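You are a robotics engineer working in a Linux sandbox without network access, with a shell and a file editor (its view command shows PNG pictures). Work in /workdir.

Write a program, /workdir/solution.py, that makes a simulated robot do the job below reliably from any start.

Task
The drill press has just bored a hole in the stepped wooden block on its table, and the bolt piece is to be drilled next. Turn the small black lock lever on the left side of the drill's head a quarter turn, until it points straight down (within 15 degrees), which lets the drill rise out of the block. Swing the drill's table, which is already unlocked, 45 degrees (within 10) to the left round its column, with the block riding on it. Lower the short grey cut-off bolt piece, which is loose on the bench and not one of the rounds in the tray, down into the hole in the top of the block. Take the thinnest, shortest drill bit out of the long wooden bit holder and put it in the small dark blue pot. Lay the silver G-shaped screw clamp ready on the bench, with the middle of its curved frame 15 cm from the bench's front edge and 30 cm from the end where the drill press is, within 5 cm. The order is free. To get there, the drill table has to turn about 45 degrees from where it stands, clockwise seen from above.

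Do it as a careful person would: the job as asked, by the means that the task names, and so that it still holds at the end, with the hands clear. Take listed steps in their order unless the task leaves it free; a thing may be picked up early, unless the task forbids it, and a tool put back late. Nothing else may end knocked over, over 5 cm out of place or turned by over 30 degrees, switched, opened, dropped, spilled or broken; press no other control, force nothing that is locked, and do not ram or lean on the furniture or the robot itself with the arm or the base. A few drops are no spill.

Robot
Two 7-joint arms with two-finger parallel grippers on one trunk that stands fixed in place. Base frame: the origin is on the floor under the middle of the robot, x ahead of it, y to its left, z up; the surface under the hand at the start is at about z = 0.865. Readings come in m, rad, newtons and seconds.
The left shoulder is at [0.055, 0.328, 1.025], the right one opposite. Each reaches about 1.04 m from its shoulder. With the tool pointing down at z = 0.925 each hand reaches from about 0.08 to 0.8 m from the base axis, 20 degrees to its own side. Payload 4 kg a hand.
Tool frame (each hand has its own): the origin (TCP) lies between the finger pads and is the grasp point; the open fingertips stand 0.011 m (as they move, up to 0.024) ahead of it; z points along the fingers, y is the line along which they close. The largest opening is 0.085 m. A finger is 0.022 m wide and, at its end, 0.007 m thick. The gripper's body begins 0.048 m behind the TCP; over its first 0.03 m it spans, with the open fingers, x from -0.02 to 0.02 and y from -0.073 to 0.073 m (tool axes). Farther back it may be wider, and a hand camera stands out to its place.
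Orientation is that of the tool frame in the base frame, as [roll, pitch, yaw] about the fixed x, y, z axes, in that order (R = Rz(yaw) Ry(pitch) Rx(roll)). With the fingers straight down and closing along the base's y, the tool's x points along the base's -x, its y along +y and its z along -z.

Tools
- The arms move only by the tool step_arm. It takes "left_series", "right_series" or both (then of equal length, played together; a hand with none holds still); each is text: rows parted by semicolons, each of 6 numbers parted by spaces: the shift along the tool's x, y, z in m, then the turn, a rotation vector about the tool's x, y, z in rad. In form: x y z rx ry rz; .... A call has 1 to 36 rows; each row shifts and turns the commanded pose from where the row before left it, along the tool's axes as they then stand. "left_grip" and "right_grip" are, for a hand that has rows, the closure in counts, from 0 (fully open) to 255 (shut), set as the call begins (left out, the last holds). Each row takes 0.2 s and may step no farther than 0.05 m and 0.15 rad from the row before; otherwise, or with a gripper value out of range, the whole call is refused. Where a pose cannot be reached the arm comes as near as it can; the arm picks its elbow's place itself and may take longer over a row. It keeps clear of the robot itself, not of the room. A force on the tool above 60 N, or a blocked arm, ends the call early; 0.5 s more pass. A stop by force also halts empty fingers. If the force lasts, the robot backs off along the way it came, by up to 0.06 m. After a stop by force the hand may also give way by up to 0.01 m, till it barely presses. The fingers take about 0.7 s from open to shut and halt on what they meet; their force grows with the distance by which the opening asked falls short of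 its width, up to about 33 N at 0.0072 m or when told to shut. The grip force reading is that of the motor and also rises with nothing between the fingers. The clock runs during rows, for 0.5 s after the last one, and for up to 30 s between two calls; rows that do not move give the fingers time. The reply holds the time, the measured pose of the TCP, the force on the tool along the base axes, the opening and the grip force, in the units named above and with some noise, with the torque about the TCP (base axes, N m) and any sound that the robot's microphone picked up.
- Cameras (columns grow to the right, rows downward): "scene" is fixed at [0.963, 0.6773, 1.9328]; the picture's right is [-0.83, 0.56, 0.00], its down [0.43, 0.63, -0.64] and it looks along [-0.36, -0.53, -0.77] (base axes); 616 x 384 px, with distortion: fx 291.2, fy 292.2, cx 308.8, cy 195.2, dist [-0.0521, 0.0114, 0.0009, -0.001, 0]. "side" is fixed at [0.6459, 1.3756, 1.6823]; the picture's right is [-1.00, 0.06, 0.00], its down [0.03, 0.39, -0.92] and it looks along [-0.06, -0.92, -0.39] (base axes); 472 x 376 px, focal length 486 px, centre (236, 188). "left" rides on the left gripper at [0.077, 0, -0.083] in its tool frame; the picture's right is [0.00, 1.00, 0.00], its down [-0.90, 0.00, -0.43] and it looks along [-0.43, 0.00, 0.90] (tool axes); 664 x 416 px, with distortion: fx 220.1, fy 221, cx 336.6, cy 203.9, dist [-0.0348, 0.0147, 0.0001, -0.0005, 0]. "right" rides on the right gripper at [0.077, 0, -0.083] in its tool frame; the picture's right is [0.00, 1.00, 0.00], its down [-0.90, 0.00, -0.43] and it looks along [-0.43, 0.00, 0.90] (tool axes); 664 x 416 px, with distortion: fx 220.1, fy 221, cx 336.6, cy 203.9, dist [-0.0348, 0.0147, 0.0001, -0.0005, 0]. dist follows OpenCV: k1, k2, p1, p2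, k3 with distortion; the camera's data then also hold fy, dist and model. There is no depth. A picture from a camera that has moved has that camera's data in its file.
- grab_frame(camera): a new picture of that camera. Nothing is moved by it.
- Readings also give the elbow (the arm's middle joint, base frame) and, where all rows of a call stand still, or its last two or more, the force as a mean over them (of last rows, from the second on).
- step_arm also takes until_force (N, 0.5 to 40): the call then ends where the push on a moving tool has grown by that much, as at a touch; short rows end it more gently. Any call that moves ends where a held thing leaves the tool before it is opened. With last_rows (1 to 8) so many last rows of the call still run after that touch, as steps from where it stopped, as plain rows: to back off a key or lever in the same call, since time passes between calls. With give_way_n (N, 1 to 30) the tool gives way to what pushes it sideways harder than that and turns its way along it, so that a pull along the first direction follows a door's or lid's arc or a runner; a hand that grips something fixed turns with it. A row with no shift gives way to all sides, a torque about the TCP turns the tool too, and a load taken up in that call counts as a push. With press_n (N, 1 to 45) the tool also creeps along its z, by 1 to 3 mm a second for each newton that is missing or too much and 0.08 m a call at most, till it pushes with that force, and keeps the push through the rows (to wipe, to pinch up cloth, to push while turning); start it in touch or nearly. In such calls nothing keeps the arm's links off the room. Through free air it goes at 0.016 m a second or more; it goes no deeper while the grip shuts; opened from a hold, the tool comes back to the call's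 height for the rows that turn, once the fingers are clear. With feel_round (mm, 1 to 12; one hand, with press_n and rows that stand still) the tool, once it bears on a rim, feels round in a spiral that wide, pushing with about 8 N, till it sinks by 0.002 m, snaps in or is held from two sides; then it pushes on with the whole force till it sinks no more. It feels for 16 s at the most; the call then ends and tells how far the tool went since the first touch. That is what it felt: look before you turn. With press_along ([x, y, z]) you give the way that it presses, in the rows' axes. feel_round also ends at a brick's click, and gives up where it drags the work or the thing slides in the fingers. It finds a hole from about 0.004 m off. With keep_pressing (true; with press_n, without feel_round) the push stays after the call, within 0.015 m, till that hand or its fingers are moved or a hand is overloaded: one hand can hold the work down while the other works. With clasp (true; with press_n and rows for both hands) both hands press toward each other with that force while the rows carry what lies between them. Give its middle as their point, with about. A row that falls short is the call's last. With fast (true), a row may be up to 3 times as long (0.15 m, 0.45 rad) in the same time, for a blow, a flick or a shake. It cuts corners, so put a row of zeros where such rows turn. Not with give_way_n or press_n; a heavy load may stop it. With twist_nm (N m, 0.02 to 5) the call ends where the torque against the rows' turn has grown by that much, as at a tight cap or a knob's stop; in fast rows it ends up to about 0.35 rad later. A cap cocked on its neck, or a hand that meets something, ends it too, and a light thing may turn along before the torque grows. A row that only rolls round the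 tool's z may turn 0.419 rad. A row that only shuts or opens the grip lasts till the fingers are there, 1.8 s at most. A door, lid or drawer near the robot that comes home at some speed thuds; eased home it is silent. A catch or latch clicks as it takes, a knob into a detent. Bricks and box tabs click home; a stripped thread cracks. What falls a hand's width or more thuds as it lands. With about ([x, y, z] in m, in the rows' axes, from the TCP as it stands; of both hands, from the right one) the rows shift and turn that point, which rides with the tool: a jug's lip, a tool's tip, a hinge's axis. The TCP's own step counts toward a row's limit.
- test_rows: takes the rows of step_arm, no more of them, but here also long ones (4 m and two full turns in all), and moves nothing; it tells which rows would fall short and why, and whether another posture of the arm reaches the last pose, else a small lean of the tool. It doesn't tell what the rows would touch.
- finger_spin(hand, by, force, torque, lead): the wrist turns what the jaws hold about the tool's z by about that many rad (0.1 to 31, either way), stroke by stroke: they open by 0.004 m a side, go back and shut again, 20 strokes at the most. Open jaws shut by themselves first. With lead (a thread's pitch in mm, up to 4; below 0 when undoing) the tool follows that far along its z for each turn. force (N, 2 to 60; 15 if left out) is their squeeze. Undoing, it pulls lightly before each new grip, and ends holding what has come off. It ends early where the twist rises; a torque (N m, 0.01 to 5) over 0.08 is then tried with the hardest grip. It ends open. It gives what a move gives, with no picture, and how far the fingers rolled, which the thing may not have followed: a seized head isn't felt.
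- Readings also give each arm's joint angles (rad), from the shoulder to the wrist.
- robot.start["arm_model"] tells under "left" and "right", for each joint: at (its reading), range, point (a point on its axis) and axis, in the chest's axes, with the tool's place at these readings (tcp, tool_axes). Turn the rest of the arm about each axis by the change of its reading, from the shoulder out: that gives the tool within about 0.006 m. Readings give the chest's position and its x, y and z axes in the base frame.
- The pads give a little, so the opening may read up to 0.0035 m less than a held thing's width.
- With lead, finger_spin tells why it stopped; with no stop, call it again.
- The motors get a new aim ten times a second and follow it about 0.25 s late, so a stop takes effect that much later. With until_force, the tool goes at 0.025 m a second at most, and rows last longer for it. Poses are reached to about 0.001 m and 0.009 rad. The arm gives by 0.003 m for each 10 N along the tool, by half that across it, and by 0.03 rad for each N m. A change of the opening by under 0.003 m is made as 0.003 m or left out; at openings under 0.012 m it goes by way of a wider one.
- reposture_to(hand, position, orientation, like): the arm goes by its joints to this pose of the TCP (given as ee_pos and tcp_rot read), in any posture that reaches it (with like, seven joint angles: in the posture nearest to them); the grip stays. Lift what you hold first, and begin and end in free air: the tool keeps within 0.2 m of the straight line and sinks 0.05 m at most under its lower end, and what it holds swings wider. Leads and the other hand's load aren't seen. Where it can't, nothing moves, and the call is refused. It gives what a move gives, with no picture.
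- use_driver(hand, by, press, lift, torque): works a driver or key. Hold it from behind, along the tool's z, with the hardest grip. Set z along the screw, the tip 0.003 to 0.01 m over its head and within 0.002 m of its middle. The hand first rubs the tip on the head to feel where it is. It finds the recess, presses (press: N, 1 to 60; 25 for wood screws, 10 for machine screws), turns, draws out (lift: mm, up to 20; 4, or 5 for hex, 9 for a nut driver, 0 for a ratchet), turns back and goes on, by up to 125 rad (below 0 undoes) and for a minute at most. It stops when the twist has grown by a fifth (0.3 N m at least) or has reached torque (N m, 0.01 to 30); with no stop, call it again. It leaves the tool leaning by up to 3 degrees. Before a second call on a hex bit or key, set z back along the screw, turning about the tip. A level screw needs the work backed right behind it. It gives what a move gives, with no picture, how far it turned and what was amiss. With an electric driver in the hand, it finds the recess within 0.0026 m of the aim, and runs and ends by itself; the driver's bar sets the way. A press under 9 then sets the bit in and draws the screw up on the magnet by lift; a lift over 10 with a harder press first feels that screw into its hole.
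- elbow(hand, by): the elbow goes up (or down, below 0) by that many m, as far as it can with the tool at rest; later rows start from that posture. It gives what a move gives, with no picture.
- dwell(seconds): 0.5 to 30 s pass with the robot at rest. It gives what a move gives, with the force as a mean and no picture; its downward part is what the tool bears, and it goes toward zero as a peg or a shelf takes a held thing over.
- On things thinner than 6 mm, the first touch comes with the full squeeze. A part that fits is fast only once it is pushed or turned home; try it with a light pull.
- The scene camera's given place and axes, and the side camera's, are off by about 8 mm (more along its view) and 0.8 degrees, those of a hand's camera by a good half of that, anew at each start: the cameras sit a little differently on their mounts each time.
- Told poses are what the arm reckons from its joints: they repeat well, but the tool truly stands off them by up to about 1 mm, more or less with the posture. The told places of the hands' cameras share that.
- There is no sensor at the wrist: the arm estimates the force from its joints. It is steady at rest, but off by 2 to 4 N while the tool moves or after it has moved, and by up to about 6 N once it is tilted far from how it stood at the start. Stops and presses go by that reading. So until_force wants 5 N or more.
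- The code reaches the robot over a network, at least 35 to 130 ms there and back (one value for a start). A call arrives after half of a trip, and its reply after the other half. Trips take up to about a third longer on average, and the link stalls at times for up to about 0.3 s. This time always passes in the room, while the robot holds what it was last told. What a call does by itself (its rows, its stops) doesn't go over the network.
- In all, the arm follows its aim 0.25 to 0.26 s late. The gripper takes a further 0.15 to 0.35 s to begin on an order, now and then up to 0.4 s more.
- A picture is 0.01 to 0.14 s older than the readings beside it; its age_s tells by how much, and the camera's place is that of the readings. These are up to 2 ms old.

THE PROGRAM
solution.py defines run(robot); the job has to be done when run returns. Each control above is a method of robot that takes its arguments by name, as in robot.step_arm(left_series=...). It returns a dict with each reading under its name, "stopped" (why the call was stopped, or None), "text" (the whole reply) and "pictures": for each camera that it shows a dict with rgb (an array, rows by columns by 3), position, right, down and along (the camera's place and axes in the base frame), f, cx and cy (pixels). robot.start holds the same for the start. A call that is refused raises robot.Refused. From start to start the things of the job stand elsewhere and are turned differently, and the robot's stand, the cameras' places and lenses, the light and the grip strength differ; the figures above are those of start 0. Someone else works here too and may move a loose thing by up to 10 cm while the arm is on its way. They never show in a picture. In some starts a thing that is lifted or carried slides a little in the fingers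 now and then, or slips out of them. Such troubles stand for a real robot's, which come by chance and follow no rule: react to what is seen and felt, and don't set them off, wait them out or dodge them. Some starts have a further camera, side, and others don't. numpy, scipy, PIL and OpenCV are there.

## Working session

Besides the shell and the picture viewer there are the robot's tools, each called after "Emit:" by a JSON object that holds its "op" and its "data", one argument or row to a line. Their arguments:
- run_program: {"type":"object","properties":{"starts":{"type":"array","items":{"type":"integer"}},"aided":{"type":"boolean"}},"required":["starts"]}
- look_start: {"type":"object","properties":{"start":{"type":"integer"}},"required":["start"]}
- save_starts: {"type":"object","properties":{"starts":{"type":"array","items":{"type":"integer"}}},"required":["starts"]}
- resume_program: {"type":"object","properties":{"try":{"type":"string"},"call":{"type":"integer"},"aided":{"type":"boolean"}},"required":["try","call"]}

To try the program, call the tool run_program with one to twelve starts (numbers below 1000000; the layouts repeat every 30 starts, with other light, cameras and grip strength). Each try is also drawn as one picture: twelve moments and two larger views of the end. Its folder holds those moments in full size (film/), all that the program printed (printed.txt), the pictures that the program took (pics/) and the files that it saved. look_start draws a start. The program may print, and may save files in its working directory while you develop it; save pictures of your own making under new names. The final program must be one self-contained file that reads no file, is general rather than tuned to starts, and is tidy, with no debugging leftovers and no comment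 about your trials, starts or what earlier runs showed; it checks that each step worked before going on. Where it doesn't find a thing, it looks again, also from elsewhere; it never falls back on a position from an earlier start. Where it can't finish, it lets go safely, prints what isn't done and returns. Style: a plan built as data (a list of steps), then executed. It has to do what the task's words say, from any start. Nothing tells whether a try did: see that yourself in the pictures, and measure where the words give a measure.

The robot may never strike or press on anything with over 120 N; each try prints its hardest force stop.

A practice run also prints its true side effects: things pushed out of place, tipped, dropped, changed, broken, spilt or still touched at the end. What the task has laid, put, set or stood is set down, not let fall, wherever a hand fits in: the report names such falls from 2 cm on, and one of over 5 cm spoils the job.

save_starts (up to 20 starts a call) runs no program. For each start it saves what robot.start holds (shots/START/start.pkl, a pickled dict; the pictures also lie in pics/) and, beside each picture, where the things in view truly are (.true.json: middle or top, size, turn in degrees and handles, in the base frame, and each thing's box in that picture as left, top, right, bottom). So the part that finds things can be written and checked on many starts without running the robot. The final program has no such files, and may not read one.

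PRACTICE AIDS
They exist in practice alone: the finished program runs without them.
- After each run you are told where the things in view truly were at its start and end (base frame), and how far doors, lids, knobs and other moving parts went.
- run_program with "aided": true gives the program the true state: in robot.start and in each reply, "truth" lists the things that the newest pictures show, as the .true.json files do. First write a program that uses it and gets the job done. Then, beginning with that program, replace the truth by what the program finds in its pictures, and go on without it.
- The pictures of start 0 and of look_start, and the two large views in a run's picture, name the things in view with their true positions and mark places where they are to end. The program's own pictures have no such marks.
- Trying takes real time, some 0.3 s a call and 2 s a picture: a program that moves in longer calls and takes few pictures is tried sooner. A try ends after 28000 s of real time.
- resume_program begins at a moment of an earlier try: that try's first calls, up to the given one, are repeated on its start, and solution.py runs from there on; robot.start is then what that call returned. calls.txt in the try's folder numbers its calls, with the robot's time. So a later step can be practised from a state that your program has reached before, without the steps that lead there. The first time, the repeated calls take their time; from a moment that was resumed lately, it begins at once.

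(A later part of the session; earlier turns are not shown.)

```bash
cd /workdir && cat p3_cam.py p4_fit.py
```

```text
# ---------------------------------------------------------------- pictures

class Mount:
    """How a hand camera truly sits (a shift and a turn in its own axes), and how it shows the bench's wood."""

    def __init__(self):
        self.error = np.zeros(6)
        self.wood = None
        self.shots, self.matches = [], []

    def add(self, shot):
        """Keep a shot, and correct the camera's place by the grain that it shares with earlier ones."""
        if self.wood is None:
            self.wood = wood_tint(shot)
        if len(self.matches) < 40:
            partners = sorted(self.shots, key=lambda old: norm(old.place - shot.place))
            for old in [old for old in partners if norm(old.place - shot.place) > 0.03][:4]:
                pixels = match_on_bench(old, shot)
                if len(pixels[0]) >= 8:
                    self.matches.append((old, shot, *pixels))
            if self.matches and self.matches[-1][1] is shot:
                self.calibrate()
        self.shots.append(shot)

    def calibrate(self):
        def misfit(values):
            self.error, z = values[:6], BENCH_HEIGHT + values[6]
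            gaps = [(a.on_level(u, z) - b.on_level(v, z))[:, :2].ravel() for a, b, u, v in self.matches]
            return np.r_[np.concatenate(gaps) / 0.001, values / ([0.003] * 3 + [0.005] * 3 + [0.0002])]

        self.error = least_squares(misfit, np.r_[self.error, 0], loss="soft_l1", x_scale=0.001).x[:6]


class Shot:
    """A hand camera's picture, with the camera's lens and place."""

    def __init__(self, picture, mount, tool, opening, blockers=()):
        self.rgb = np.asarray(picture["rgb"], np.float32)
        self.mount, self.tool, self.opening, self.blockers = mount, tool, opening, blockers
        self.told_place = np.array(picture["position"], float)
        told = np.stack([picture["right"], picture["down"], picture["along"]], 1)
        self.told_axes = Rotation.from_matrix(told).as_matrix()
        self.focal = np.array([picture["f"], picture.get("fy", picture["f"])], float)
        self.centre = np.array([picture["cx"], picture["cy"]], float)
        self.lens = np.array(picture.get("dist", np.zeros(5)), float)

    place = property(lambda self: self.told_place + self.told_axes @ self.mount.error[:3])
    axes = property(lambda self: self.told_axes @ turn(self.mount.error[3:]))

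    def distort(self, flat):
        k1, k2, p1, p2, k3 = self.lens
        x, y = flat[..., 0], flat[..., 1]
        r2 = x * x + y * y
        radial = 1 + r2 * (k1 + r2 * (k2 + r2 * k3))
        return np.stack([x * radial + 2 * p1 * x * y + p2 * (r2 + 2 * x * x),
                         y * radial + 2 * p2 * x * y + p1 * (r2 + 2 * y * y)], -1)

    def project(self, points):
        """Pixels (column, row) of points; far outside the picture for points behind the camera."""
        local = (np.asarray(points, float) - self.place) @ self.axes
        flat = np.where(local[..., 2:] > 0.005, local[..., :2] / np.maximum(local[..., 2:], 0.005), 3.0)
        return self.distort(np.clip(flat, -3, 3)) * self.focal + self.centre

    def rays(self, pixels):
        target = (np.asarray(pixels, float) - self.centre) / self.focal
        flat = target
        for _ in range(8):
            flat = flat + target - self.distort(flat)
        return unit(np.concatenate([flat, np.ones_like(flat[..., :1])], -1)) @ self.axes.T

    def on_level(self, pixels, z):
        """Where the rays through these pixels meet the level z."""
        rays = self.rays(pixels)
        return self.place + rays * ((z - self.place[2]) / np.minimum(rays[..., 2:], -1e-3))

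    def from_tool(self, points):
        return self.tool[0] + np.asarray(points, float) @ self.tool[1].T

    @cached_property
    def free(self):
        """1 where the hand's own parts and the other arm leave the view free, else 0."""
        half, tip = self.opening / 2, fingertip_reach(self.opening)
        parts = [corners((-0.0115, 0.0115), (half - 0.0005, half + 0.008), (tip + 0.001, tip - 0.04)),
                 corners((-0.01, 0.01), (half + 0.004, half + 0.015), (tip - 0.005, tip - 0.045)),
                 np.vstack([corners((-0.02, 0.02), (half, half + 0.03), (tip - 0.042,)),
                            corners((-0.02, 0.024), (0.004 + 0.3 * half, 0.078), (-0.066,))]),
                 corners((-0.03, 0.04), (0, 0.03), (-0.068, -0.075))]
        mask = np.ones(self.rgb.shape[:2], np.float32)
        for part, side in product(parts, (1, -1)):
            pixels = self.project(self.from_tool(part * [1, side, 1]))
            cv2.fillConvexPoly(mask, cv2.convexHull(np.round(pixels).astype(np.int32)), 0)
        for centre, radius in self.blockers:
            if (centre - self.place) @ self.axes[:, 2] > radius + 0.01:
                pixels = self.project(centre + radius * unit(corners(*[(-2, -1, 1, 2)] * 3)))
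                cv2.fillConvexPoly(mask, cv2.convexHull(np.round(pixels).astype(np.int32)), 0)
        return cv2.erode(mask, np.ones((3, 3)), borderValue=0)

    @cached_property
    def light(self):
        """Logarithm of the brightness."""
        return np.log(self.rgb.mean(2) + 8)

    @cached_property
    def tint(self):
        """Logarithms of red to green and of green to blue, less those of the bench's wood."""
        colour = np.log(cv2.GaussianBlur(self.rgb, (0, 0), 0.6) + 4)
        return colour[..., :2] - colour[..., 1:] - self.mount.wood

    @cached_property
    def grey(self):
        """0 for the colour of the bench's wood, near 1 for things without colour, more for blue."""
        return -self.tint.sum(2) / (0.75 * self.mount.wood.sum())

    steel = cached_property(lambda self: np.clip((self.grey - 0.2) / 0.5, 0, 1))
    blue = cached_property(lambda self: np.clip((self.grey - 1.25) / 0.3, 0, 1))
    red = cached_property(lambda self: np.clip((self.tint[..., 0] - 0.04) / 0.08, 0, 1) * (self.light > 3.3))

    @cached_property
    def wood(self):
        """How much a pixel looks like the bare bench, from 0 to 1."""
        off = np.hypot(self.tint[..., 0] / 0.16, np.minimum(self.tint[..., 1], 0) / 0.24)
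        return np.exp(-off ** 4) * np.clip((self.light - 3.3) / 0.5, 0, 1)

    @cached_property
    def bright_wood(self):
        """Like wood, but without the bench's shaded sides."""
        usual = np.median(self.light[self.wood > 0.9]) if self.wood.max() > 0.9 else 0.0
        return self.wood * np.clip((self.light - usual + 0.8) / 0.3, 0, 1).astype(np.float32)

    @cached_property
    def dark(self):
        """How much darker a small spot is than all that surrounds it, from 0 to 1."""
        disc = cv2.getStructuringElement(cv2.MORPH_ELLIPSE, (27, 27))
        return np.clip(cv2.morphologyEx(cv2.GaussianBlur(self.light, (0, 0), 1), cv2.MORPH_BLACKHAT, disc) / 0.9, 0, 1)

    @cached_property
    def edges(self):
        """Products xx, xy, yy of the slopes of brightness and tint."""
        layers = cv2.GaussianBlur(np.dstack([self.light, 0.8 * self.tint * np.clip(self.light - 3, 0, 1)[..., None]]),
                                  (0, 0), 0.7)
        x, y = (cv2.Scharr(layers, -1, *order, scale=1 / 32) for order in ((1, 0), (0, 1)))
        return np.dstack([(x * x).sum(2), (x * y).sum(2), (y * y).sum(2)])

    def sample(self, image, points):
        """The image's values where these points show, and whether they are in view."""
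        pixels = self.project(points).astype(np.float32)
        shape, count = pixels.shape[:-1], pixels.size // 2
        pixels = np.resize(pixels, (count // 1024 + 1, 1024, 2))
        values, seen = (cv2.remap(layer, pixels, None, cv2.INTER_LINEAR) for layer in (image, self.free))
        return (values.reshape(-1, *image.shape[2:])[:count].reshape(shape + image.shape[2:]),
                (seen.ravel()[:count] > 0.99).reshape(shape))


def wood_tint(shot):
    """The most common tint among the bright, warm pixels of a picture of the bench."""
    colour = np.log(cv2.GaussianBlur(shot.rgb, (0, 0), 1.5) + 4)
    tint = (colour[..., :2] - colour[..., 1:])[(shot.free > 0) & (colour[..., 0] > 4.2)]
    warm = tint[tint.sum(1) > 0.5]
    if len(warm) < 2000:
        raise Trouble("a hand's camera shows no wooden bench")
    return np.median(warm, 0).astype(np.float32)


def match_on_bench(first, second):
    """Pixel pairs at which two shots show the same spot of the bench's grain."""
    spacing, z = 0.0015, BENCH_HEIGHT
    middle = (first.place + second.place) / 2
    points = lattice(middle - (0.3, 0.5, 0), middle + (0.55, 0.5, 0), spacing, z)
    images, usable = [], np.ones(points.shape[:2], bool)
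    for shot in (first, second):
        light, seen = shot.sample(shot.light, points)
        detail = cv2.GaussianBlur(light, (0, 0), 1.3) - cv2.GaussianBlur(light, (0, 0), 7)
        images.append(np.clip(128 + 900 * detail, 0, 255).astype(np.uint8))
        steep = (shot.place[2] - z) / norm(points - shot.place) > 0.5
        usable &= cv2.blur((seen & steep & (shot.sample(shot.wood, points)[0] > 0.3)).astype(np.float32), (45, 45)) > 0.96
    spots = cv2.goodFeaturesToTrack(images[0], 150, 0.01, 14, mask=usable.astype(np.uint8), blockSize=15)
    if spots is None:
        return np.zeros((0, 2)), np.zeros((0, 2))
    moved = cv2.calcOpticalFlowPyrLK(*images, spots, None, winSize=(29, 29), maxLevel=2)[0]
    spots, moved = spots[:, 0], moved[:, 0]
    alike = np.array([cv2.matchTemplate(cv2.getRectSubPix(images[0], (29, 29), a), cv2.getRectSubPix(images[1], (29, 29), b),
                                        cv2.TM_CCOEFF_NORMED)[0, 0] for a, b in zip(spots, moved)]) > 0.7
    return tuple(shot.project(points[0, 0] + spacing * np.c_[at[alike, ::-1], np.zeros(alike.sum())])
                 for shot, at in ((first, spots), (second, moved)))


# ---------------------------------------------------------------- finding shapes in pictures
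#
# A pattern tells how a thing looks. It is a list of (layer, weight, points): the points, given in the
# thing's frame, show where that layer of a Shot is 1 if the weight is positive, and 0 if it is negative.

def evidence(shots, layer, points):
    """From 1 where all the shots show the layer at these points to -1 where none does; near shots count more."""
    total, weights = 0.0, 0.0
    for shot in shots:
        values, seen = shot.sample(getattr(shot, layer), points)
        weight = seen * np.minimum(0.16 / ((points - shot.place) ** 2).sum(-1), 2)
        total, weights = total + weight * (2 * values - 1), weights + weight
    return total / np.maximum(weights, 0.5)


def search(shots, pattern, middle, reach, spacing, yaws=(0.0,), count=1):
    """The best places for a pattern within reach (in x and y) of the middle, as pairs of score and frame."""
    half = int(max(norm(points[:, :2]).max() for _, _, points in pattern) / spacing) + 2
    margin = np.array(reach) + half * spacing
    ground = lattice(middle[:2] - margin, middle[:2] + margin, spacing, middle[2])
    whole = sum(abs(weight) for _, weight, _ in pattern)
    levels = {}
    for layer, weight, points in pattern:
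        for z in set(points[:, 2]):
            levels.setdefault((layer, z), []).append((weight / whole / len(points), points[points[:, 2] == z]))
    scores = np.zeros((len(yaws), *ground.shape[:2]), np.float32)
    for (layer, z), parts in levels.items():
        image = evidence(shots, layer, ground + z * UP).astype(np.float32)
        for score, yaw in zip(scores, yaws):
            kernel = np.zeros((2 * half + 1, 2 * half + 1), np.float32)
            for weight, points in parts:
                cells = np.round(points @ about_up(yaw).T / spacing).astype(int) + half
                np.add.at(kernel, (cells[:, 0], cells[:, 1]), weight)
            score += cv2.filter2D(image, -1, kernel, borderType=cv2.BORDER_CONSTANT)
    scores, ground = scores[:, half:-half, half:-half], ground[half:-half, half:-half]
    best = scores.max(0)
    peaks = np.argwhere(best == ndimage.maximum_filter(best, int(0.03 / spacing)))
    peaks = sorted(map(tuple, peaks), key=lambda at: -best[at])[:count]
    return [(float(best[at]), Frame(ground[at], float(yaws[scores[:, at[0], at[1]].argmax()]))) for at in peaks]


def visible_edges(shot, solids, screens=()):
    """Points on the solids' edges that nothing hides from this shot, and the normals of those edges in it."""
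    points, directions = (np.vstack(part) for part in zip(*(solid.outline(shot.place) for solid in solids)))
    sight = points[:, None] + unit(shot.place - points)[:, None] * np.geomspace(0.003, 0.3, 24)[:, None]
    hidden = norm(sight - points[:, None]) < norm(shot.place - points)[:, None]
    hidden &= np.min([solid.distance(sight) for solid in (*solids, *screens)], 0) < -0.001
    shown = ~hidden.any(1) & shot.sample(shot.light, points)[1]
    along = shot.project(points[shown] + 1e-4 * directions[shown]) - shot.project(points[shown])
    return points[shown], unit(along[:, ::-1] * [1, -1] + 1e-9)


def edge_strength(shot, points, normals):
    """How clearly an edge with these normals runs through each of the points, from 0 to 1."""
    products = shot.sample(shot.edges, points)[0]
    x, y = normals.T
    slope = np.sqrt(np.maximum((products * np.c_[x * x - y * y, 4 * x * y, y * y - x * x]).sum(-1), 0))
    return slope / (slope + 0.08)


def climb(score, spread, rounds=10, count=120):
    """The change, of about this spread in each part, that scores best, and its score."""
    random, best, spread = np.random.default_rng(0), np.zeros(len(spread)), np.array(spread, float)
    for done in range(rounds):
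        trials = best + spread * random.normal(size=(count * (1 if done else 4), len(spread)))
        trials[0] = best
        values = score(trials)
        elite = trials[np.argsort(-values)[:8]]
        best, spread = elite[0], 0.3 * spread + 0.6 * np.sqrt(((elite - elite[0]) ** 2).mean(0))
    return best, float(values.max())


def fit(shots, frame, spread, solids=(), pattern=(), screens=()):
    """Shift and turn a frame till the edges of the solids on it, and its pattern, match the shots.

    The spread tells how far off x, y, z and yaw may be. Gives the score, 1 at most, and the new frame.
    """
    views = [(shot, *visible_edges(shot, solids, screens)) for shot in shots] if solids else []
    whole = sum(abs(weight) for _, weight, _ in pattern) + bool(solids)

    def score(changes):
        turns = np.swapaxes(turn(np.radians(changes[:, 3:]) * UP), 1, 2)

        def carry(points):
            return (points - frame.origin) @ turns + frame.origin + changes[:, None, :3]

        total = np.zeros(len(changes))
        for shot, points, normals in views:
            total += edge_strength(shot, carry(points), normals).sum(1) / max(sum(len(view[1]) for view in views), 10)
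        for layer, weight, points in pattern:
            total += weight * evidence(shots, layer, carry(frame.to_base(points))).mean(1)
        return total / whole

    change, value = climb(score, spread)
    return value, Frame(frame.origin + change[:3], frame.yaw + change[3], frame.lean)


def sharpness(shots, solids, screens=()):
    """How well the edges of solids show in the shots, from 0 to 1."""
    strengths = [edge_strength(shot, *visible_edges(shot, solids, screens)) for shot in shots]
    return float(np.concatenate(strengths).sum() / max(sum(map(len, strengths)), 10))


def likeness(shot, pattern, frame):
    """How well those parts of a pattern match that are in view, from -1 to 1."""
    total, in_view = 0.0, 0.0
    for layer, weight, points in pattern:
        values, seen = shot.sample(getattr(shot, layer), frame.to_base(points))
        total, in_view = total + weight * ((2 * values - 1) * seen).mean(), in_view + abs(weight) * seen.mean()
    return total / max(in_view, 0.25 * sum(abs(weight) for _, weight, _ in pattern))


@dataclass
class Kind:
    """How to know a thing: its pattern, its solids in a frame, and the least scores that these must reach."""
    pattern: list
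    solids: object
    least_pattern: float
    least_edges: float
    spacing: float
    yaws: tuple = (0.0,)

    def refine(self, shots, frame):
        """Correct a frame that is nearly right; gives the scores of pattern and edges too."""
        spread = (self.spacing, self.spacing, 0, 2.0 * (len(self.yaws) > 1))
        score, frame = fit(shots, frame, spread, pattern=self.pattern) if self.pattern else (1.0, frame)
        edges, frame = fit(shots, frame, spread, self.solids(frame)) if self.solids else (1.0, frame)
        return score, edges, frame

    def candidates(self, shots, middle, reach, count=3, yaw=0.0):
        """The likeliest frames within reach of the middle, each with how far it passes the least scores."""
        found = []
        for _, frame in search(shots, self.pattern, middle, np.broadcast_to(reach, 2), self.spacing,
                               yaw + np.array(self.yaws), count):
            score, edges, frame = self.refine(shots, frame)
            surplus = score - self.least_pattern, edges - self.least_edges
            found.append((min(surplus) + 0.1 * sum(surplus) * bool(self.solids), frame))
        return sorted(found, key=lambda pair: -pair[0])

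    def recheck(self, shot, frame):
        """The corrected frame, if a close shot that may show only a part of the thing still shows it there."""
        _, edges, frame = self.refine([shot], frame)
        score = likeness(shot, self.pattern, frame) if self.pattern else 1.0
        return frame if score > self.least_pattern - 0.15 and edges > self.least_edges - 0.1 else None
```

```bash
cd /workdir && cat p5_things.py p6_scene.py; cat dev.py
```

```text
# ---------------------------------------------------------------- the things on the bench

# The bench's frame stands at its front corner by the drill, with x toward the wall and y along its front edge.
BENCH_SIZE = (0.9, 1.44)
BENCH = Kind([("bright_wood", 2, rectangle((0.003, 0.003), (0.015, 0.6), 0, 0.006)),
              ("bright_wood", -2, rectangle((-0.015, 0.003), (-0.003, 0.6), 0, 0.006)),
              ("bright_wood", 2, rectangle((0.003, 0.003), (0.3, 0.015), 0, 0.006)),
              ("bright_wood", -2, rectangle((0.003, -0.015), (0.3, -0.003), 0, 0.006))],
             None, 0.6, 0, 0.005, range(-20, 21, 2))


def bench_room(frame):
    """The bench, the layers over it that small things and larger tools take up, and the wall with its lamp."""
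    depth, length = BENCH_SIZE
    layers = {"bench": 0.0, "clutter": 0.035, "tools": 0.075}
    room = {name: [Solid(frame, (0, 0, -1), (depth, length, height))] for name, height in layers.items()}
    room["wall"] = [Solid(frame, (depth, -2, -1), (2, 3, 2)), Solid(frame, (depth - 0.14, 0.85, 0), (2, 3, 2)),
                    Solid(frame, (0.1, -2, 0.76), (2, 3, 2))]
    return room


def drill_foot(frame):
    """The base plate and the column, in a frame at the column's foot that is turned like the bench's."""
    return [Solid(frame, (-0.235, -0.087, 0), (0.056, 0.087, 0.031), 0.02), rod(frame, 0.023, 0, 0.4)]


def drill_table(frame):
    """The table, in a frame at the column's foot that turns with it."""
    return [Solid(frame, (-0.216, -0.082, 0.111), (-0.047, 0.082, 0.122))]


def drill_head(frame):
    """The head, its belt cover, spring cap and lever hub, and the column, in a frame at the lock lever's pivot."""
    return [Solid(frame, (-0.046, -0.105, -0.007), (0.184, -0.021, 0.085), 0.008),
            Solid(frame, (-0.045, -0.126, 0.091), (0.334, 0.0, 0.146), 0.038),
            rod(frame.moved((0.049, 0, 0.028), 90, 90), 0.023, -0.019, -0.005),
            rod(frame.moved(yaw=90, lean=90), 0.0075, -0.018, 0.009),
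            rod(frame.moved(COLUMN_FROM_LEVER), 0.023, 0.2, 0.385)]


def drill_fittings(frame):
    """The buttons, cover knob, feed handles, motor, chuck and drill, and the air above, in the head's frame."""
    return [Solid(frame, (-0.062, -0.105, -0.007), (0, -0.028, 0.09)), Solid(frame, (0.095, 0, 0.11), (0.125, 0.03, 0.145)),
            Solid(frame, (-0.085, -0.195, -0.13), (0.18, -0.105, 0.19)), rod(frame.moved((0.272, -0.063, 0)), 0.06, -0.08, 0.09),
            rod(frame.moved(QUILL_FROM_LEVER), 0.022, -0.15, 0), rod(frame.moved(QUILL_FROM_LEVER), 0.005, -0.22, 0),
            Solid(frame, (-0.045, -0.195, 0.146), (0.334, 0, 0.6))]


def lock_lever(frame, angle):
    """The lever, in the head's frame, when it is turned down from level by this angle."""
    along = frame.moved(yaw=180, lean=90 + angle)
    return [rod(along, 0.007, 0.028, 0.06), rod(along, 0.0035, 0.006, 0.028)]


def block(frame):
    """The stepped block, in a frame at the mouth of its hole."""
    return [Solid(frame, (-0.025, -0.079, -0.046), (0.025, 0.092, -0.024)),
            Solid(frame, (-0.025, -0.029, -0.024), (0.025, 0.032, 0))]


COLUMN_FROM_LEVER = np.array([0.142, -0.063, -0.405])
QUILL_FROM_LEVER = np.array([0.012, -0.063, 0])
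BLOCK_TOP = 0.168
HOLE = [("dark", 1, np.vstack([circle(0.0015, 0, 6), circle(0.0037, 0)])), ("dark", -1, circle(0.0066, 0, 24))]
DRILL = Kind([("steel", 1.5, rectangle((-0.225, -0.06), (0.045, 0.07), 0.015, 0.01)),
              ("steel", 2.5, stroke([(-0.227, -0.06), (-0.227, 0.074), (0.04, 0.078)], 0.015)),
              ("steel", -3, stroke([(-0.252, -0.07), (-0.252, 0.102), (0.04, 0.102)], 0.015)),
              ("steel", -1, stroke([(-0.265, -0.07), (-0.265, 0.115), (0.04, 0.115)], 0.015))],
             lambda frame: drill_foot(frame) + drill_table(frame), 0.6, 0.25, 0.006, range(-30, 31, 3))

# The holder's frame stands under its thinnest bit. Its row of bits runs along -y: slot, width and length.
BITS = ((0, 0.003, 0.061), (1, 0.004, 0.075), (2, 0.005, 0.086), (3, 0.006, 0.093), (4, 0.007, 0.109),
        (5, 0.008, 0.117), (7, 0.010, 0.133), (8, 0.011, 0.142))
BIT_FOOT, BIT_SPACING = 0.008, 0.034


def holder(frame):
    return [Solid(frame, (-0.027, -0.297, 0), (0.027, 0.025, 0.031))] + [
        rod(frame.moved((0, -BIT_SPACING * slot, BIT_FOOT)), width / 2, 0.023, length) for slot, width, length in BITS[1:]]


HOLDER = Kind([("red", 3, rectangle((-0.025, -0.29), (0.025, 0.02), 0.015, 0.005)),
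               ("red", -2, stroke([(0.045, 0.04), (0.045, -0.312), (-0.045, -0.312), (-0.045, 0.04), (0.045, 0.04)], 0.015)),
               ("red", -0.5, rectangle((-0.02, 0.033), (0.02, 0.05), 0.015)),
               ("red", -0.5, rectangle((-0.02, -0.322), (0.02, -0.305), 0.015))],
              lambda frame: holder(frame)[:1], 0.4, 0.2, 0.006, range(-90, 90, 5))
BIT_RADIUS, BIT_LENGTH = BITS[0][1] / 2, BITS[0][2]
BIT = Kind([], lambda frame: [rod(frame, BIT_RADIUS, 0.023, BIT_LENGTH), *holder(frame.moved((0, 0, -BIT_FOOT)))],
           0, 0.25, 0.0015)

POT_RADIUS, POT_HEIGHT, POT_FLOOR = 0.026, 0.05, 0.007
POT = Kind([("steel", 3, np.vstack([circle(0.008, 0.05, 6), circle(0.019, 0.05)])), ("blue", -1.5, circle(0.015, 0.05)),
            ("steel", -3, circle(0.04, 0.035, 24)), ("blue", -1.5, circle(0.045, 0.025)), ("blue", 2, circle(0.024, 0.005))],
           lambda frame: [rod(frame, POT_RADIUS, 0, POT_HEIGHT)], 0.3, 0.5, 0.004)

BOLT_RADIUS, BOLT_LENGTH = 0.00475, 0.027
BOLT = Kind([("steel", 3, circle(0.002, BOLT_LENGTH, 6)), ("steel", -2, circle(0.010, BOLT_LENGTH)),
             ("steel", -1, circle(0.018, BOLT_LENGTH)), ("steel", -1, circle(0.012, 0))],
            lambda frame: [rod(frame, BOLT_RADIUS, 0, BOLT_LENGTH)], 0.75, 0.35, 0.002)

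# The clamp's frame stands in the middle of its G, with x toward the spine and the screw's handle toward -y.
CLAMP_BOW = [(-0.04, -0.067), (-0.02, -0.069), (0.015, -0.072), (0.034, -0.06), (0.039, -0.03),
             (0.039, 0.03), (0.034, 0.06), (0.015, 0.072), (-0.02, 0.069), (-0.04, 0.065)]
CLAMP_SCREW = [(-0.037, -0.01), (-0.037, -0.15)]
CLAMP = Kind([("steel", 1.5, stroke(CLAMP_BOW, 0.016)), ("steel", 1, stroke(CLAMP_SCREW, 0.016)),
              ("steel", 1, stroke([(0.029, -0.055), (0.029, 0.055), (0.046, 0.04), (0.046, -0.04)], 0.016)),
              ("steel", -1.5, stroke([(-0.02, -0.051), (0.018, -0.051), (0.018, 0.051), (-0.04, 0.051)], 0.016)),
              ("steel", -1.5, stroke([(-0.02, -0.088), (0.025, -0.088), (0.058, -0.05), (0.058, 0.05), (0.025, 0.088),
                                      (-0.04, 0.086)], 0.016)),
              ("steel", -0.5, stroke([(-0.05, -0.09), (-0.05, -0.135), (-0.024, -0.135), (-0.024, -0.09)], 0.016))],
             None, 0.6, 0, 0.004, range(-180, 180, 5))


def clamp(frame):
    return [Solid(frame, (-0.048, -0.08, 0), (0.05, 0.08, 0.025), 0.015), Solid(frame, (-0.045, -0.16, 0), (-0.03, 0, 0.02)),
            Solid(frame, (-0.078, -0.156, 0), (0.003, -0.144, 0.02))]


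KINDS = {"holder": HOLDER, "clamp": CLAMP, "pot": POT, "bolt": BOLT, "bit": BIT}
SHAPES = {"drill": lambda frame: drill_foot(frame) + [rod(frame, 0.04, 0, 0.16)],
          "table": lambda frame: drill_table(frame) + [Solid(frame, (-0.14, -0.03, 0.085), (0.09, 0.03, 0.12))],
          "head": lambda frame: drill_head(frame) + drill_fittings(frame),
          "bit": lambda frame: [rod(frame, BIT_RADIUS, 0, BIT_LENGTH)],
          "block": block, "holder": holder, "clamp": clamp, "pot": POT.solids, "bolt": BOLT.solids}


def rod_hold(name, radius, length, pad, height, pitch, cost):
    """The hold on an upright rod whose axis passes through this point of the pads at this height over its foot."""
    up = UP @ aim(0, pitch)
    foot = np.array(pad) - height * up
    balls = np.array([[*(foot + along * up), radius] for along in np.arange(radius, length, 0.008)])
    return Hold(name, 2 * radius, foot, pitch, balls, [(np.zeros(3), azimuth, 0) for azimuth in range(0, 360, 12)], cost)


def clamp_hold(point, width, azimuth, pitch, cost):
    """The hold across the clamp's frame at this point, with the hand leaning along it."""
    axes = aim(azimuth, pitch)
    place = np.array([*point, 0.004 + 0.011 * np.cos(np.radians(pitch))]) - 0.023 * axes[:, 2]
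    outline = np.vstack([stroke(CLAMP_BOW, 0.015, 0.025), stroke(CLAMP_SCREW, 0.015, 0.025)])
    balls = np.c_[(outline - place) @ axes, np.full(len(outline), 0.012)]
    return Hold("clamp", width, -place @ axes, pitch, balls, [(np.zeros(3), azimuth, 0)], cost + (90 - pitch) / 40)


HOLDS = {"bolt": [rod_hold("bolt", BOLT_RADIUS, BOLT_LENGTH, (-0.009, 0, 0.0215), 0.0175, pitch, cost)
                  for pitch, cost in ((50, 0), (40, 0.8), (62, 0.8), (76, 1.6))],
         "bit": [rod_hold("bit", BIT_RADIUS, BIT_LENGTH, (-0.006, 0, 0.019), 0.052, pitch, cost)
                 for pitch, cost in ((42, 0), (30, 0.5), (20, 1.0))],
         "clamp": [clamp_hold(point, width, along + flip, pitch, cost)
                   for point, width, along, cost in (((0.037, -0.02), 0.025, 90, 0), ((-0.002, -0.071), 0.019, 0, 2))
                   for pitch in (90, 75, 60) for flip in (0, 180)]}


# ---------------------------------------------------------------- looking

SURVEY = {  # for each hand: the place looked at in the bench's frame, distance, azimuth and pitch
    "left": (((0.42, 0.65, 0), 0.45, 0, 75), ((0.25, 0.45, 0), 0.33, -30, 85), ((0.62, 0.42, 0), 0.38, -20, 60),
             ((0.62, 0.70, 0), 0.36, 5, 60)),
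    "right": (((0.28, 0.25, 0), 0.40, 15, 75), ((0.22, 0.42, 0), 0.33, 45, 80), ((0.47, 0.14, 0.05), 0.34, -35, 55))}
SWEEP = corners((0.15, 0.40, 0.65), (0.25, 0.50, 0.75), (0,))


class Scene:
    """Where the things on the bench are, which of that is unsure, and the ways to see them."""

    def __init__(self, robot):
        self.cell = Cell(robot)
        self.at, self.unsure = {}, set()
        self.surveys = []
        self.lever_angle, self.drill_is_up = 0.0, False

    def note(self, name, frame):
        """Keep where a thing is, so that the arms stay clear of it."""
        self.at[name] = frame
        self.cell.room[name] = SHAPES[name](frame)

    def solids(self, *names):
        return [solid for name in names for solid in self.cell.room.get(name, ())]

    def know(self, name):
        """Where a thing is; if that is unsure, it is looked for first."""
        if name in self.unsure:
            {"head": self.see_head, "table": self.see_table, "bit": self.see_holder}.get(name, partial(self.seek, name))()
            self.unsure.discard(name)
        return self.at[name]

    def find_bench(self):
        """Find the bench's corner by the drill, from where the hands stand or else from over the front edge."""
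        shots = [arm.look() for arm in self.cell.arms.values()]
        for y in (None, -0.45, -0.2):
            if y:
                self.cell.room["bench"] = [Solid(Frame(np.zeros(3)), (0.2, -2, 0), (2, 2, BENCH_HEIGHT + 0.1)),
                                           Solid(Frame(np.zeros(3)), (0.5, -2, 0), (2, 2, 2))]
                shots.append(self.cell.arms["right"].observe(vantages(np.array([0.25, y, BENCH_HEIGHT]), 0.45, 90, 85)))
            surplus, bench = BENCH.candidates(shots, np.array([0.3, -0.4, BENCH_HEIGHT]), (0.2, 0.45), 1)[0]
            if surplus > 0:
                self.at["bench"], self.surveys = bench, shots
                self.cell.room.update(bench_room(bench), head=[Solid(bench, (0.32, -0.1, 0), (0.9, 0.25, 1))],
                                      holder=[Solid(bench, (0.6, 0.4, 0), (0.9, 1.0, 0.15))])
                return
        raise Trouble("the bench's corner is not to be seen")

    def survey(self):
        """Look the bench over with both hands, and note the drill and the loose things roughly."""
        bench = self.at["bench"]
        for hand, views in SURVEY.items():
            arm = self.cell.use(self.cell.arms[hand])
            for target, *view in views:
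                with suppress(NoWay):
                    self.surveys.append(arm.observe(vantages(bench.to_base(target), *view)))
        bench = self.at["bench"] = fit(self.surveys, bench, (0.005, 0.005, 0, 1), pattern=BENCH.pattern)[1]
        self.cell.room.update(bench_room(bench))
        surplus, drill = DRILL.candidates(self.surveys, bench.to_base((0.55, 0.15, 0)), (0.25, 0.2), 2, bench.yaw)[0]
        if surplus < 0:
            raise Trouble("the drill press is not to be seen")
        self.note("drill", drill)
        self.note("table", drill)
        self.note_head(drill)
        self.note_block_under_drill()
        for name in ("holder", "clamp", "pot", "bolt"):
            self.note(name, self.sightings(name, self.surveys, *self.whole_bench())[0][1])
        self.unsure |= {"head", "bit", "clamp", "pot", "bolt"}

    def whole_bench(self):
        half = np.array(BENCH_SIZE) / 2
        return self.at["bench"].to_base((*half, 0)), half

    def sightings(self, name, shots, middle, reach):
        """Where a thing may be, the likeliest first, with how sure that is; no place on or in another thing counts."""
        count = 8 if name in ("bolt", "pot") else 2
        found = KINDS[name].candidates(shots, at_height(middle, BENCH_HEIGHT), reach, count)
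        others = self.solids("drill", *({"holder", "clamp", "pot"} - self.unsure - {name}) & set(self.at))
        free = [pair for pair in found if all(solid.distance(pair[1].origin + 0.01 * UP) > 0.004 for solid in others)]
        return free or [(-1.0, found[0][1])]

    def views_of(self, target, distance=0.27, pitch=68):
        """Two close pictures of a place, from the side of the nearer shoulder."""
        shoulder = min((arm.shoulder for arm in self.cell.arms.values()), key=lambda point: norm(point - target))
        return self.cell.observe(*(vantages(target, distance, bearing(target - shoulder) + aside, pitch) for aside in (22, -22)))

    def suggestions(self, name):
        """Places to look for a loose thing: where it last was, then what old and new pictures of the bench suggest."""
        yield self.at[name]
        yield from [frame for _, frame in self.sightings(name, self.surveys, *self.whole_bench())[:3]]
        self.surveys = self.cell.observe(*(vantages(target, 0.3, 0, 70) for target in self.at["bench"].to_base(SWEEP)))
        yield from [frame for _, frame in self.sightings(name, self.surveys, *self.whole_bench())[:3]]

    def seek(self, name):
        """Find a loose thing from close by."""
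        for frame in self.suggestions(name):
            with suppress(NoWay):
                shots = self.views_of(at_height(frame.origin, BENCH_HEIGHT + 0.02))
                surplus, frame = self.sightings(name, shots, frame.origin, 0.14)[0]
                if surplus > 0:
                    return self.note(name, frame)
        raise Trouble(f"the {name} is not to be seen")

    def is_still_there(self, name, arm):
        """Whether the hand that has come to a thing sees it in its place; notes what it sees."""
        frame = KINDS[name].recheck(arm.look(), self.at[name])
        if frame:
            self.note(name, frame)
        else:
            self.unsure.add(name)
        return bool(frame)

    def bare_spots(self, near):
        """Places where the bench is bare and clear of the drill's table, the nearest first."""
        spots = lattice(near - 0.3, near + 0.3, 0.03, BENCH_HEIGHT).reshape(-1, 3)
        around = spots[:, None] + np.vstack([circle(0.015, 0, 6), circle(0.04, 0)])
        good = evidence(self.surveys, "wood", around).mean(1) > 0.85
        good &= self.at["bench"].to_local(spots)[:, :2].min(1) > 0.12
        for solid in self.solids("drill", "wall", "holder", "pot", "clamp"):
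            good &= solid.distance(spots) > 0.07
        good &= norm((spots - self.at["drill"].origin)[:, :2]) > 0.3
        return sorted(spots[good], key=lambda spot: norm(spot - near))

    # ------------------------------------------------------------ the drill press

    def note_head(self, frame):
        """Note the head and its lever by a frame at the column's foot that is turned like the head."""
        self.note("head", frame.moved(-COLUMN_FROM_LEVER))
        self.cell.room["lever"] = lock_lever(self.at["head"], self.lever_angle)

    def note_block_under_drill(self):
        quill = self.at["head"].to_base(QUILL_FROM_LEVER)
        self.note("block", Frame(at_height(quill, BENCH_HEIGHT + BLOCK_TOP), self.at["table"].yaw))

    def see_head(self):
        """Measure the head's place, the lever's angle and the chuck's height."""
        head = self.at["head"]
        shots = self.cell.observe(*(vantages(head.to_base((0, -0.01, -0.02)), distance, head.yaw + azimuth, pitch, 0.5)
                                    for distance, azimuth, pitch in ((0.26, -52, 14), (0.22, -80, 22))))
        heads = [self.at["drill"].moved(yaw=yaw).moved(-COLUMN_FROM_LEVER) for yaw in range(-15, 16)]
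        head = max(heads, key=lambda frame: sharpness(shots, drill_head(frame)))
        score, head = fit(shots, head, (0.002, 0.003, 0.001, 1), drill_head(head))
        if score < 0.35:
            raise Trouble("the drill's head is not to be made out")
        self.lever_angle = max(range(-20, 101, 2), key=lambda a: sharpness(shots, lock_lever(head, a), drill_head(head)))
        self.note_head(head.moved(COLUMN_FROM_LEVER))
        self.drill_is_up = collar_height(shots[0], head) > -0.07
        if not self.drill_is_up:
            self.note_block_under_drill()

    def table_angle(self):
        return self.at["drill"].yaw - self.at["table"].yaw

    def note_table(self, angle):
        """Note the table at this angle, with the block riding on it."""
        old, new, riding = self.at["table"], self.at["drill"].moved(yaw=-angle), self.at["block"]
        self.note("block", new.moved(old.to_local(riding.origin), riding.yaw - old.yaw))
        self.note("table", new)

    @contextmanager
    def table_imagined_at(self, angle):
        true_angle = self.table_angle()
        self.note_table(angle)
        try:
            yield
        finally:
            self.note_table(true_angle)

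    def see_table(self):
        """Measure the table's angle and the place of the block on it; give the pictures."""
        azimuth = self.at["table"].yaw / 2 - 30
        shots = self.cell.observe(*(vantages(self.at["block"].origin, distance, azimuth + aside, pitch, 0.6)
                                    for distance, aside, pitch in ((0.24, 10, 50), (0.17, -10, 72))))
        drill, screens = self.at["drill"], self.solids("head")
        self.note_table(max(range(-6, 66), key=lambda a: sharpness(shots, drill_table(drill.moved(yaw=-a)), screens)))
        frame = self.at["block"]
        for spread in (0.008, 0.002):
            score, frame = fit(shots, frame, (spread, spread, 0, 400 * spread), block(frame), screens=screens)
        if score < 0.35:
            raise Trouble("the block is not to be made out on the table")
        self.note("block", frame)
        return shots

    def see_holder(self):
        """Measure the holder, and tell its thin end from the other by the bits that stand in it."""
        shots = self.views_of(self.at["holder"].to_base((0, -0.136, 0.04)), 0.26, 48)
        frame = self.sightings("holder", shots, self.at["holder"].to_base((0, -0.136, 0)), 0.2)[0][1]
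        fits = [fit(shots, end, (0.003, 0.003, 0, 1), holder(end)) for end in (frame, frame.moved((0, -0.272, 0), 180))]
        score, frame = max(fits, key=lambda pair: pair[0])
        if score < 0.22:
            raise Trouble("the bit holder is not to be made out")
        self.note("holder", frame)
        self.note("bit", frame.moved((0, 0, BIT_FOOT)))


def collar_height(shot, head):
    """Height of the chuck's black collar over the lever's pivot."""
    axis = head.to_base(QUILL_FROM_LEVER)
    heights = np.arange(-0.115, -0.045, 0.001)
    face = 0.02 * heading(bearing(shot.place - axis) + np.linspace(-45, 45, 9))
    light = np.median(shot.sample(shot.light, axis + heights[:, None, None] * UP + face)[0], 1)
    return float(heights[ndimage.uniform_filter1d(light, 15).argmin()])


def is_over_pot(shot, pot):
    """Whether the pot's bare inside shows beside the fingers."""
    mouth = np.vstack([circle(radius, POT_HEIGHT, 48) for radius in (0.013, 0.016, 0.019, 0.022)])
    steel, seen = shot.sample(shot.steel, pot.to_base(mouth))
    return (steel * seen).sum() / (seen.sum() + 1) > 0.7
import json,pickle,sys,time,os,traceback
import numpy as np
import dv
from dv import *
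np.set_printoptions(precision=4,suppress=True,linewidth=200)
def patch(robot):
    if 'arm_model' not in robot.start: robot.start['arm_model']=pickle.load(open('/workdir/shots/0/start.pkl','rb'))['arm_model']
CN=[0,0]; LOGF=['log.txt']
def LOG(*a):
    with open(LOGF[0],'a') as f: print('[%d %.0fs]'%(CN[0],CN[1]),*a,file=f)
def wrapf(owner,name,fmt):
    f=getattr(owner,name) if not isinstance(owner,dict) else owner[name]
    def g(*a,**k):
        t=time.process_time(); r=f(*a,**k)
        try:
            m=fmt(r,*a,**k)
            if m: LOG('  '+name,m,'cpu%.1f'%(time.process_time()-t))
        except Exception as e: LOG('logerr',name,repr(e))
        return r
    if isinstance(owner,dict): owner[name]=g
    else: setattr(owner,name,g)
NAMES=dict(bolt='cut-off bolt piece',pot='dip pot',clamp='rusty screw clamp',bit='3 mm drill bit',block='holding block bore',holder='3 mm drill bit',head='quill lock lever',table='drill table',drill='drill table')
WATCH={'cut-off bolt piece':'bolt','dip pot':'pot','rusty screw clamp':'clamp','3 mm drill bit':'bit','holding block bore':'block'}
LAST={}; TRACK=[False]
def watch(c,r):
    if 'truth' in r: c.truth={t['name']:t for t in r['truth']}
    for t in r.get('truth',()):
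        n=WATCH.get(t['name'])
        if not n: continue
        p=np.array(t.get('centre',t.get('top'))); held=next((a for a in c.arms.values() if a.hold and a.hold.name==n),None)
        if held: LOG('  HELD',n,(((p-held.place)@held.axes)*1000).round(0),'vs foot',((p-held.foot)*1000).round(0),'tilt',t.get('tilt'),'yaw',t.get('yaw'),'w %.4f'%held.opening,'T',held.read('torque').round(2) if n=='clamp' else '')
        elif n in LAST and norm(p-LAST[n])>0.005: LOG('  MOVED',n,LAST[n],'->',p,'tilt',t.get('tilt'),'yaw',t.get('yaw'))
        LAST[n]=p
class Spy:
    def __init__(s,robot): s.robot=robot; s.start=robot.start; s.Refused=robot.Refused; s.cell=None
    def __getattr__(s,control):
        def f(**a):
            c=s.cell; CN[0]+=1
            try: r=getattr(s.robot,control)(**a)
            except s.Refused as e: LOG('REFUSED',control,str(e)[:150]); raise
            if 't' in r: CN[1]=r['t']; c.reading=r
            watch(c,r)
            if control in('step_arm','reposture_to'):
                h='left' if 'left_series' in a or a.get('hand')=='left' else 'right'; arm=c.arms[h]
                ex={k:v for k,v in r.items() if not k.startswith(('left_','right_','chest')) and 'allow a turn' not in k and k not in('t','stopped','text','pictures','truth','arm_model','stops so far')}
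                LOG(control[:4],h[0],arm.place.round(4),'F',arm.read('force').round(1),'w %.4f f%.0f'%(arm.opening,arm.read('finger_force')),{k:v for k,v in a.items() if k not in('left_series','right_series','hand','position','like','orientation','press_along')} or '',r['stopped'] or '',ex or '')
                if TRACK[0] and arm.hold: CN[0]+=1; watch(c,s.robot.grab_frame(camera=h))
            return r
        return f
_init=Cell.__init__
def init(self,robot):
    spy=Spy(robot); spy.cell=self; _init(self,spy)
Cell.__init__=init
def vs(job,name,f):
    t=(getattr(job.cell,'truth',None) or {}).get(NAMES[name])
    if not t: return ''
    if name=='head': return 'true pivot %s now %s'%(t['pivot'],t['now'])
    if name in('table','drill'): return 'err %s now %s'%(((f.origin-t['pivot'])[:2]*1000).round(1),t['now'])
    p=np.array(t.get('centre',t.get('top'))); return 'err %s true %s yaw %s tilt %s'%(((f.origin-p)[:2]*1000).round(1),p,t.get('yaw'),t.get('tilt'))
def azp(ax): return 'az %.0f p %.0f'%(bearing(np.cross(UP,ax[:,1])),np.degrees(np.arctan2(-ax[2,2],ax[2,0])))
wrapf(Scene,'note',lambda r,j,n,f:'%s %s %.1f %.0f %s'%(n,f.origin,f.yaw,f.lean,vs(j,n,f)))
wrapf(Scene,'sightings',lambda r,j,n,sh,m,re:'%s n=%d '%(n,len(sh))+' '.join('%.2f@%s'%(a,b.origin[:2].round(3)) for a,b in r[:3]))
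wrapf(Arm,'reach',lambda r,a,w,l:'%s %d ways %s cost %.1f q %s'%(a.hand[0],len(w),azp(r.poses[-1][1]),r.cost,a.q.round(1)))
wrapf(Arm,'reposture',lambda r,a,w,l:'REPOSTURE '+a.hand)
wrapf(Job,'best_hold',lambda r,j,n,*a:'%s %s'%(n,r and (r[0].hand,r[1].pitch)))
wrapf(Scene,'see_head',lambda r,j:'lever %s up %s'%(j.lever_angle,j.drill_is_up))
wrapf(dv.__dict__,'collar_height',lambda r,*a:'%.3f'%r)
wrapf(dv.__dict__,'likeness',lambda r,*a:'%.2f'%r)
wrapf(dv.__dict__,'is_over_pot',lambda r,*a:str(r))
wrapf(Kind,'recheck',lambda r,*a:'ok' if r else 'FAILED')
wrapf(dv.__dict__,'fit',lambda r,sh,f,sp,solids=(),pattern=(),screens=():'%.2f d=%s %.1f'%(r[0],((r[1].origin-f.origin)*1000).round(1),r[1].yaw-f.yaw) if sys._getframe(3).f_code.co_name!='candidates' else None)
_look=Arm.look
def look(self):
    s=_look(self); c=self.cell; fr=sys._getframe(1)
    tag=[]
    while fr and fr.f_code.co_name not in('run','do'): tag.append(fr.f_code.co_name); fr=fr.f_back
    tag='/'.join(t for t in tag[::-1] if t not in('g','observe','<listcomp>','execute','know'))
    pic=dict(rgb=s.rgb.astype(np.uint8),position=s.told_place,right=s.told_axes[:,0],down=s.told_axes[:,1],along=s.told_axes[:,2],f=s.focal[0],fy=s.focal[1],cx=s.centre[0],cy=s.centre[1],dist=s.lens)
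    with open('shots.pkl','ab') as f: pickle.dump((self.hand,pic,self.place,self.axes,self.opening,s.blockers,getattr(c,'truth',None),'%d %s'%(CN[0],tag),self.mount.error.copy()),f)
    LOG('look',tag); return s
Arm.look=look
_plan=dv.plan
def logged_plan(job):
    steps=_plan(job)
    for s in steps:
        def do(f=s.do,n=s.name):
            LOG('=====',n)
            try: f()
            except Trouble as e: LOG('TROUBLE',e); raise
            except Exception: LOG('CRASH',traceback.format_exc()); raise
        s.do=do
    rec=job.recover
    def recover():
        try: rec()
        except Exception: LOG('RECOVER FAILED',traceback.format_exc()); raise
    job.recover=recover
    return steps
dv.plan=logged_plan
```

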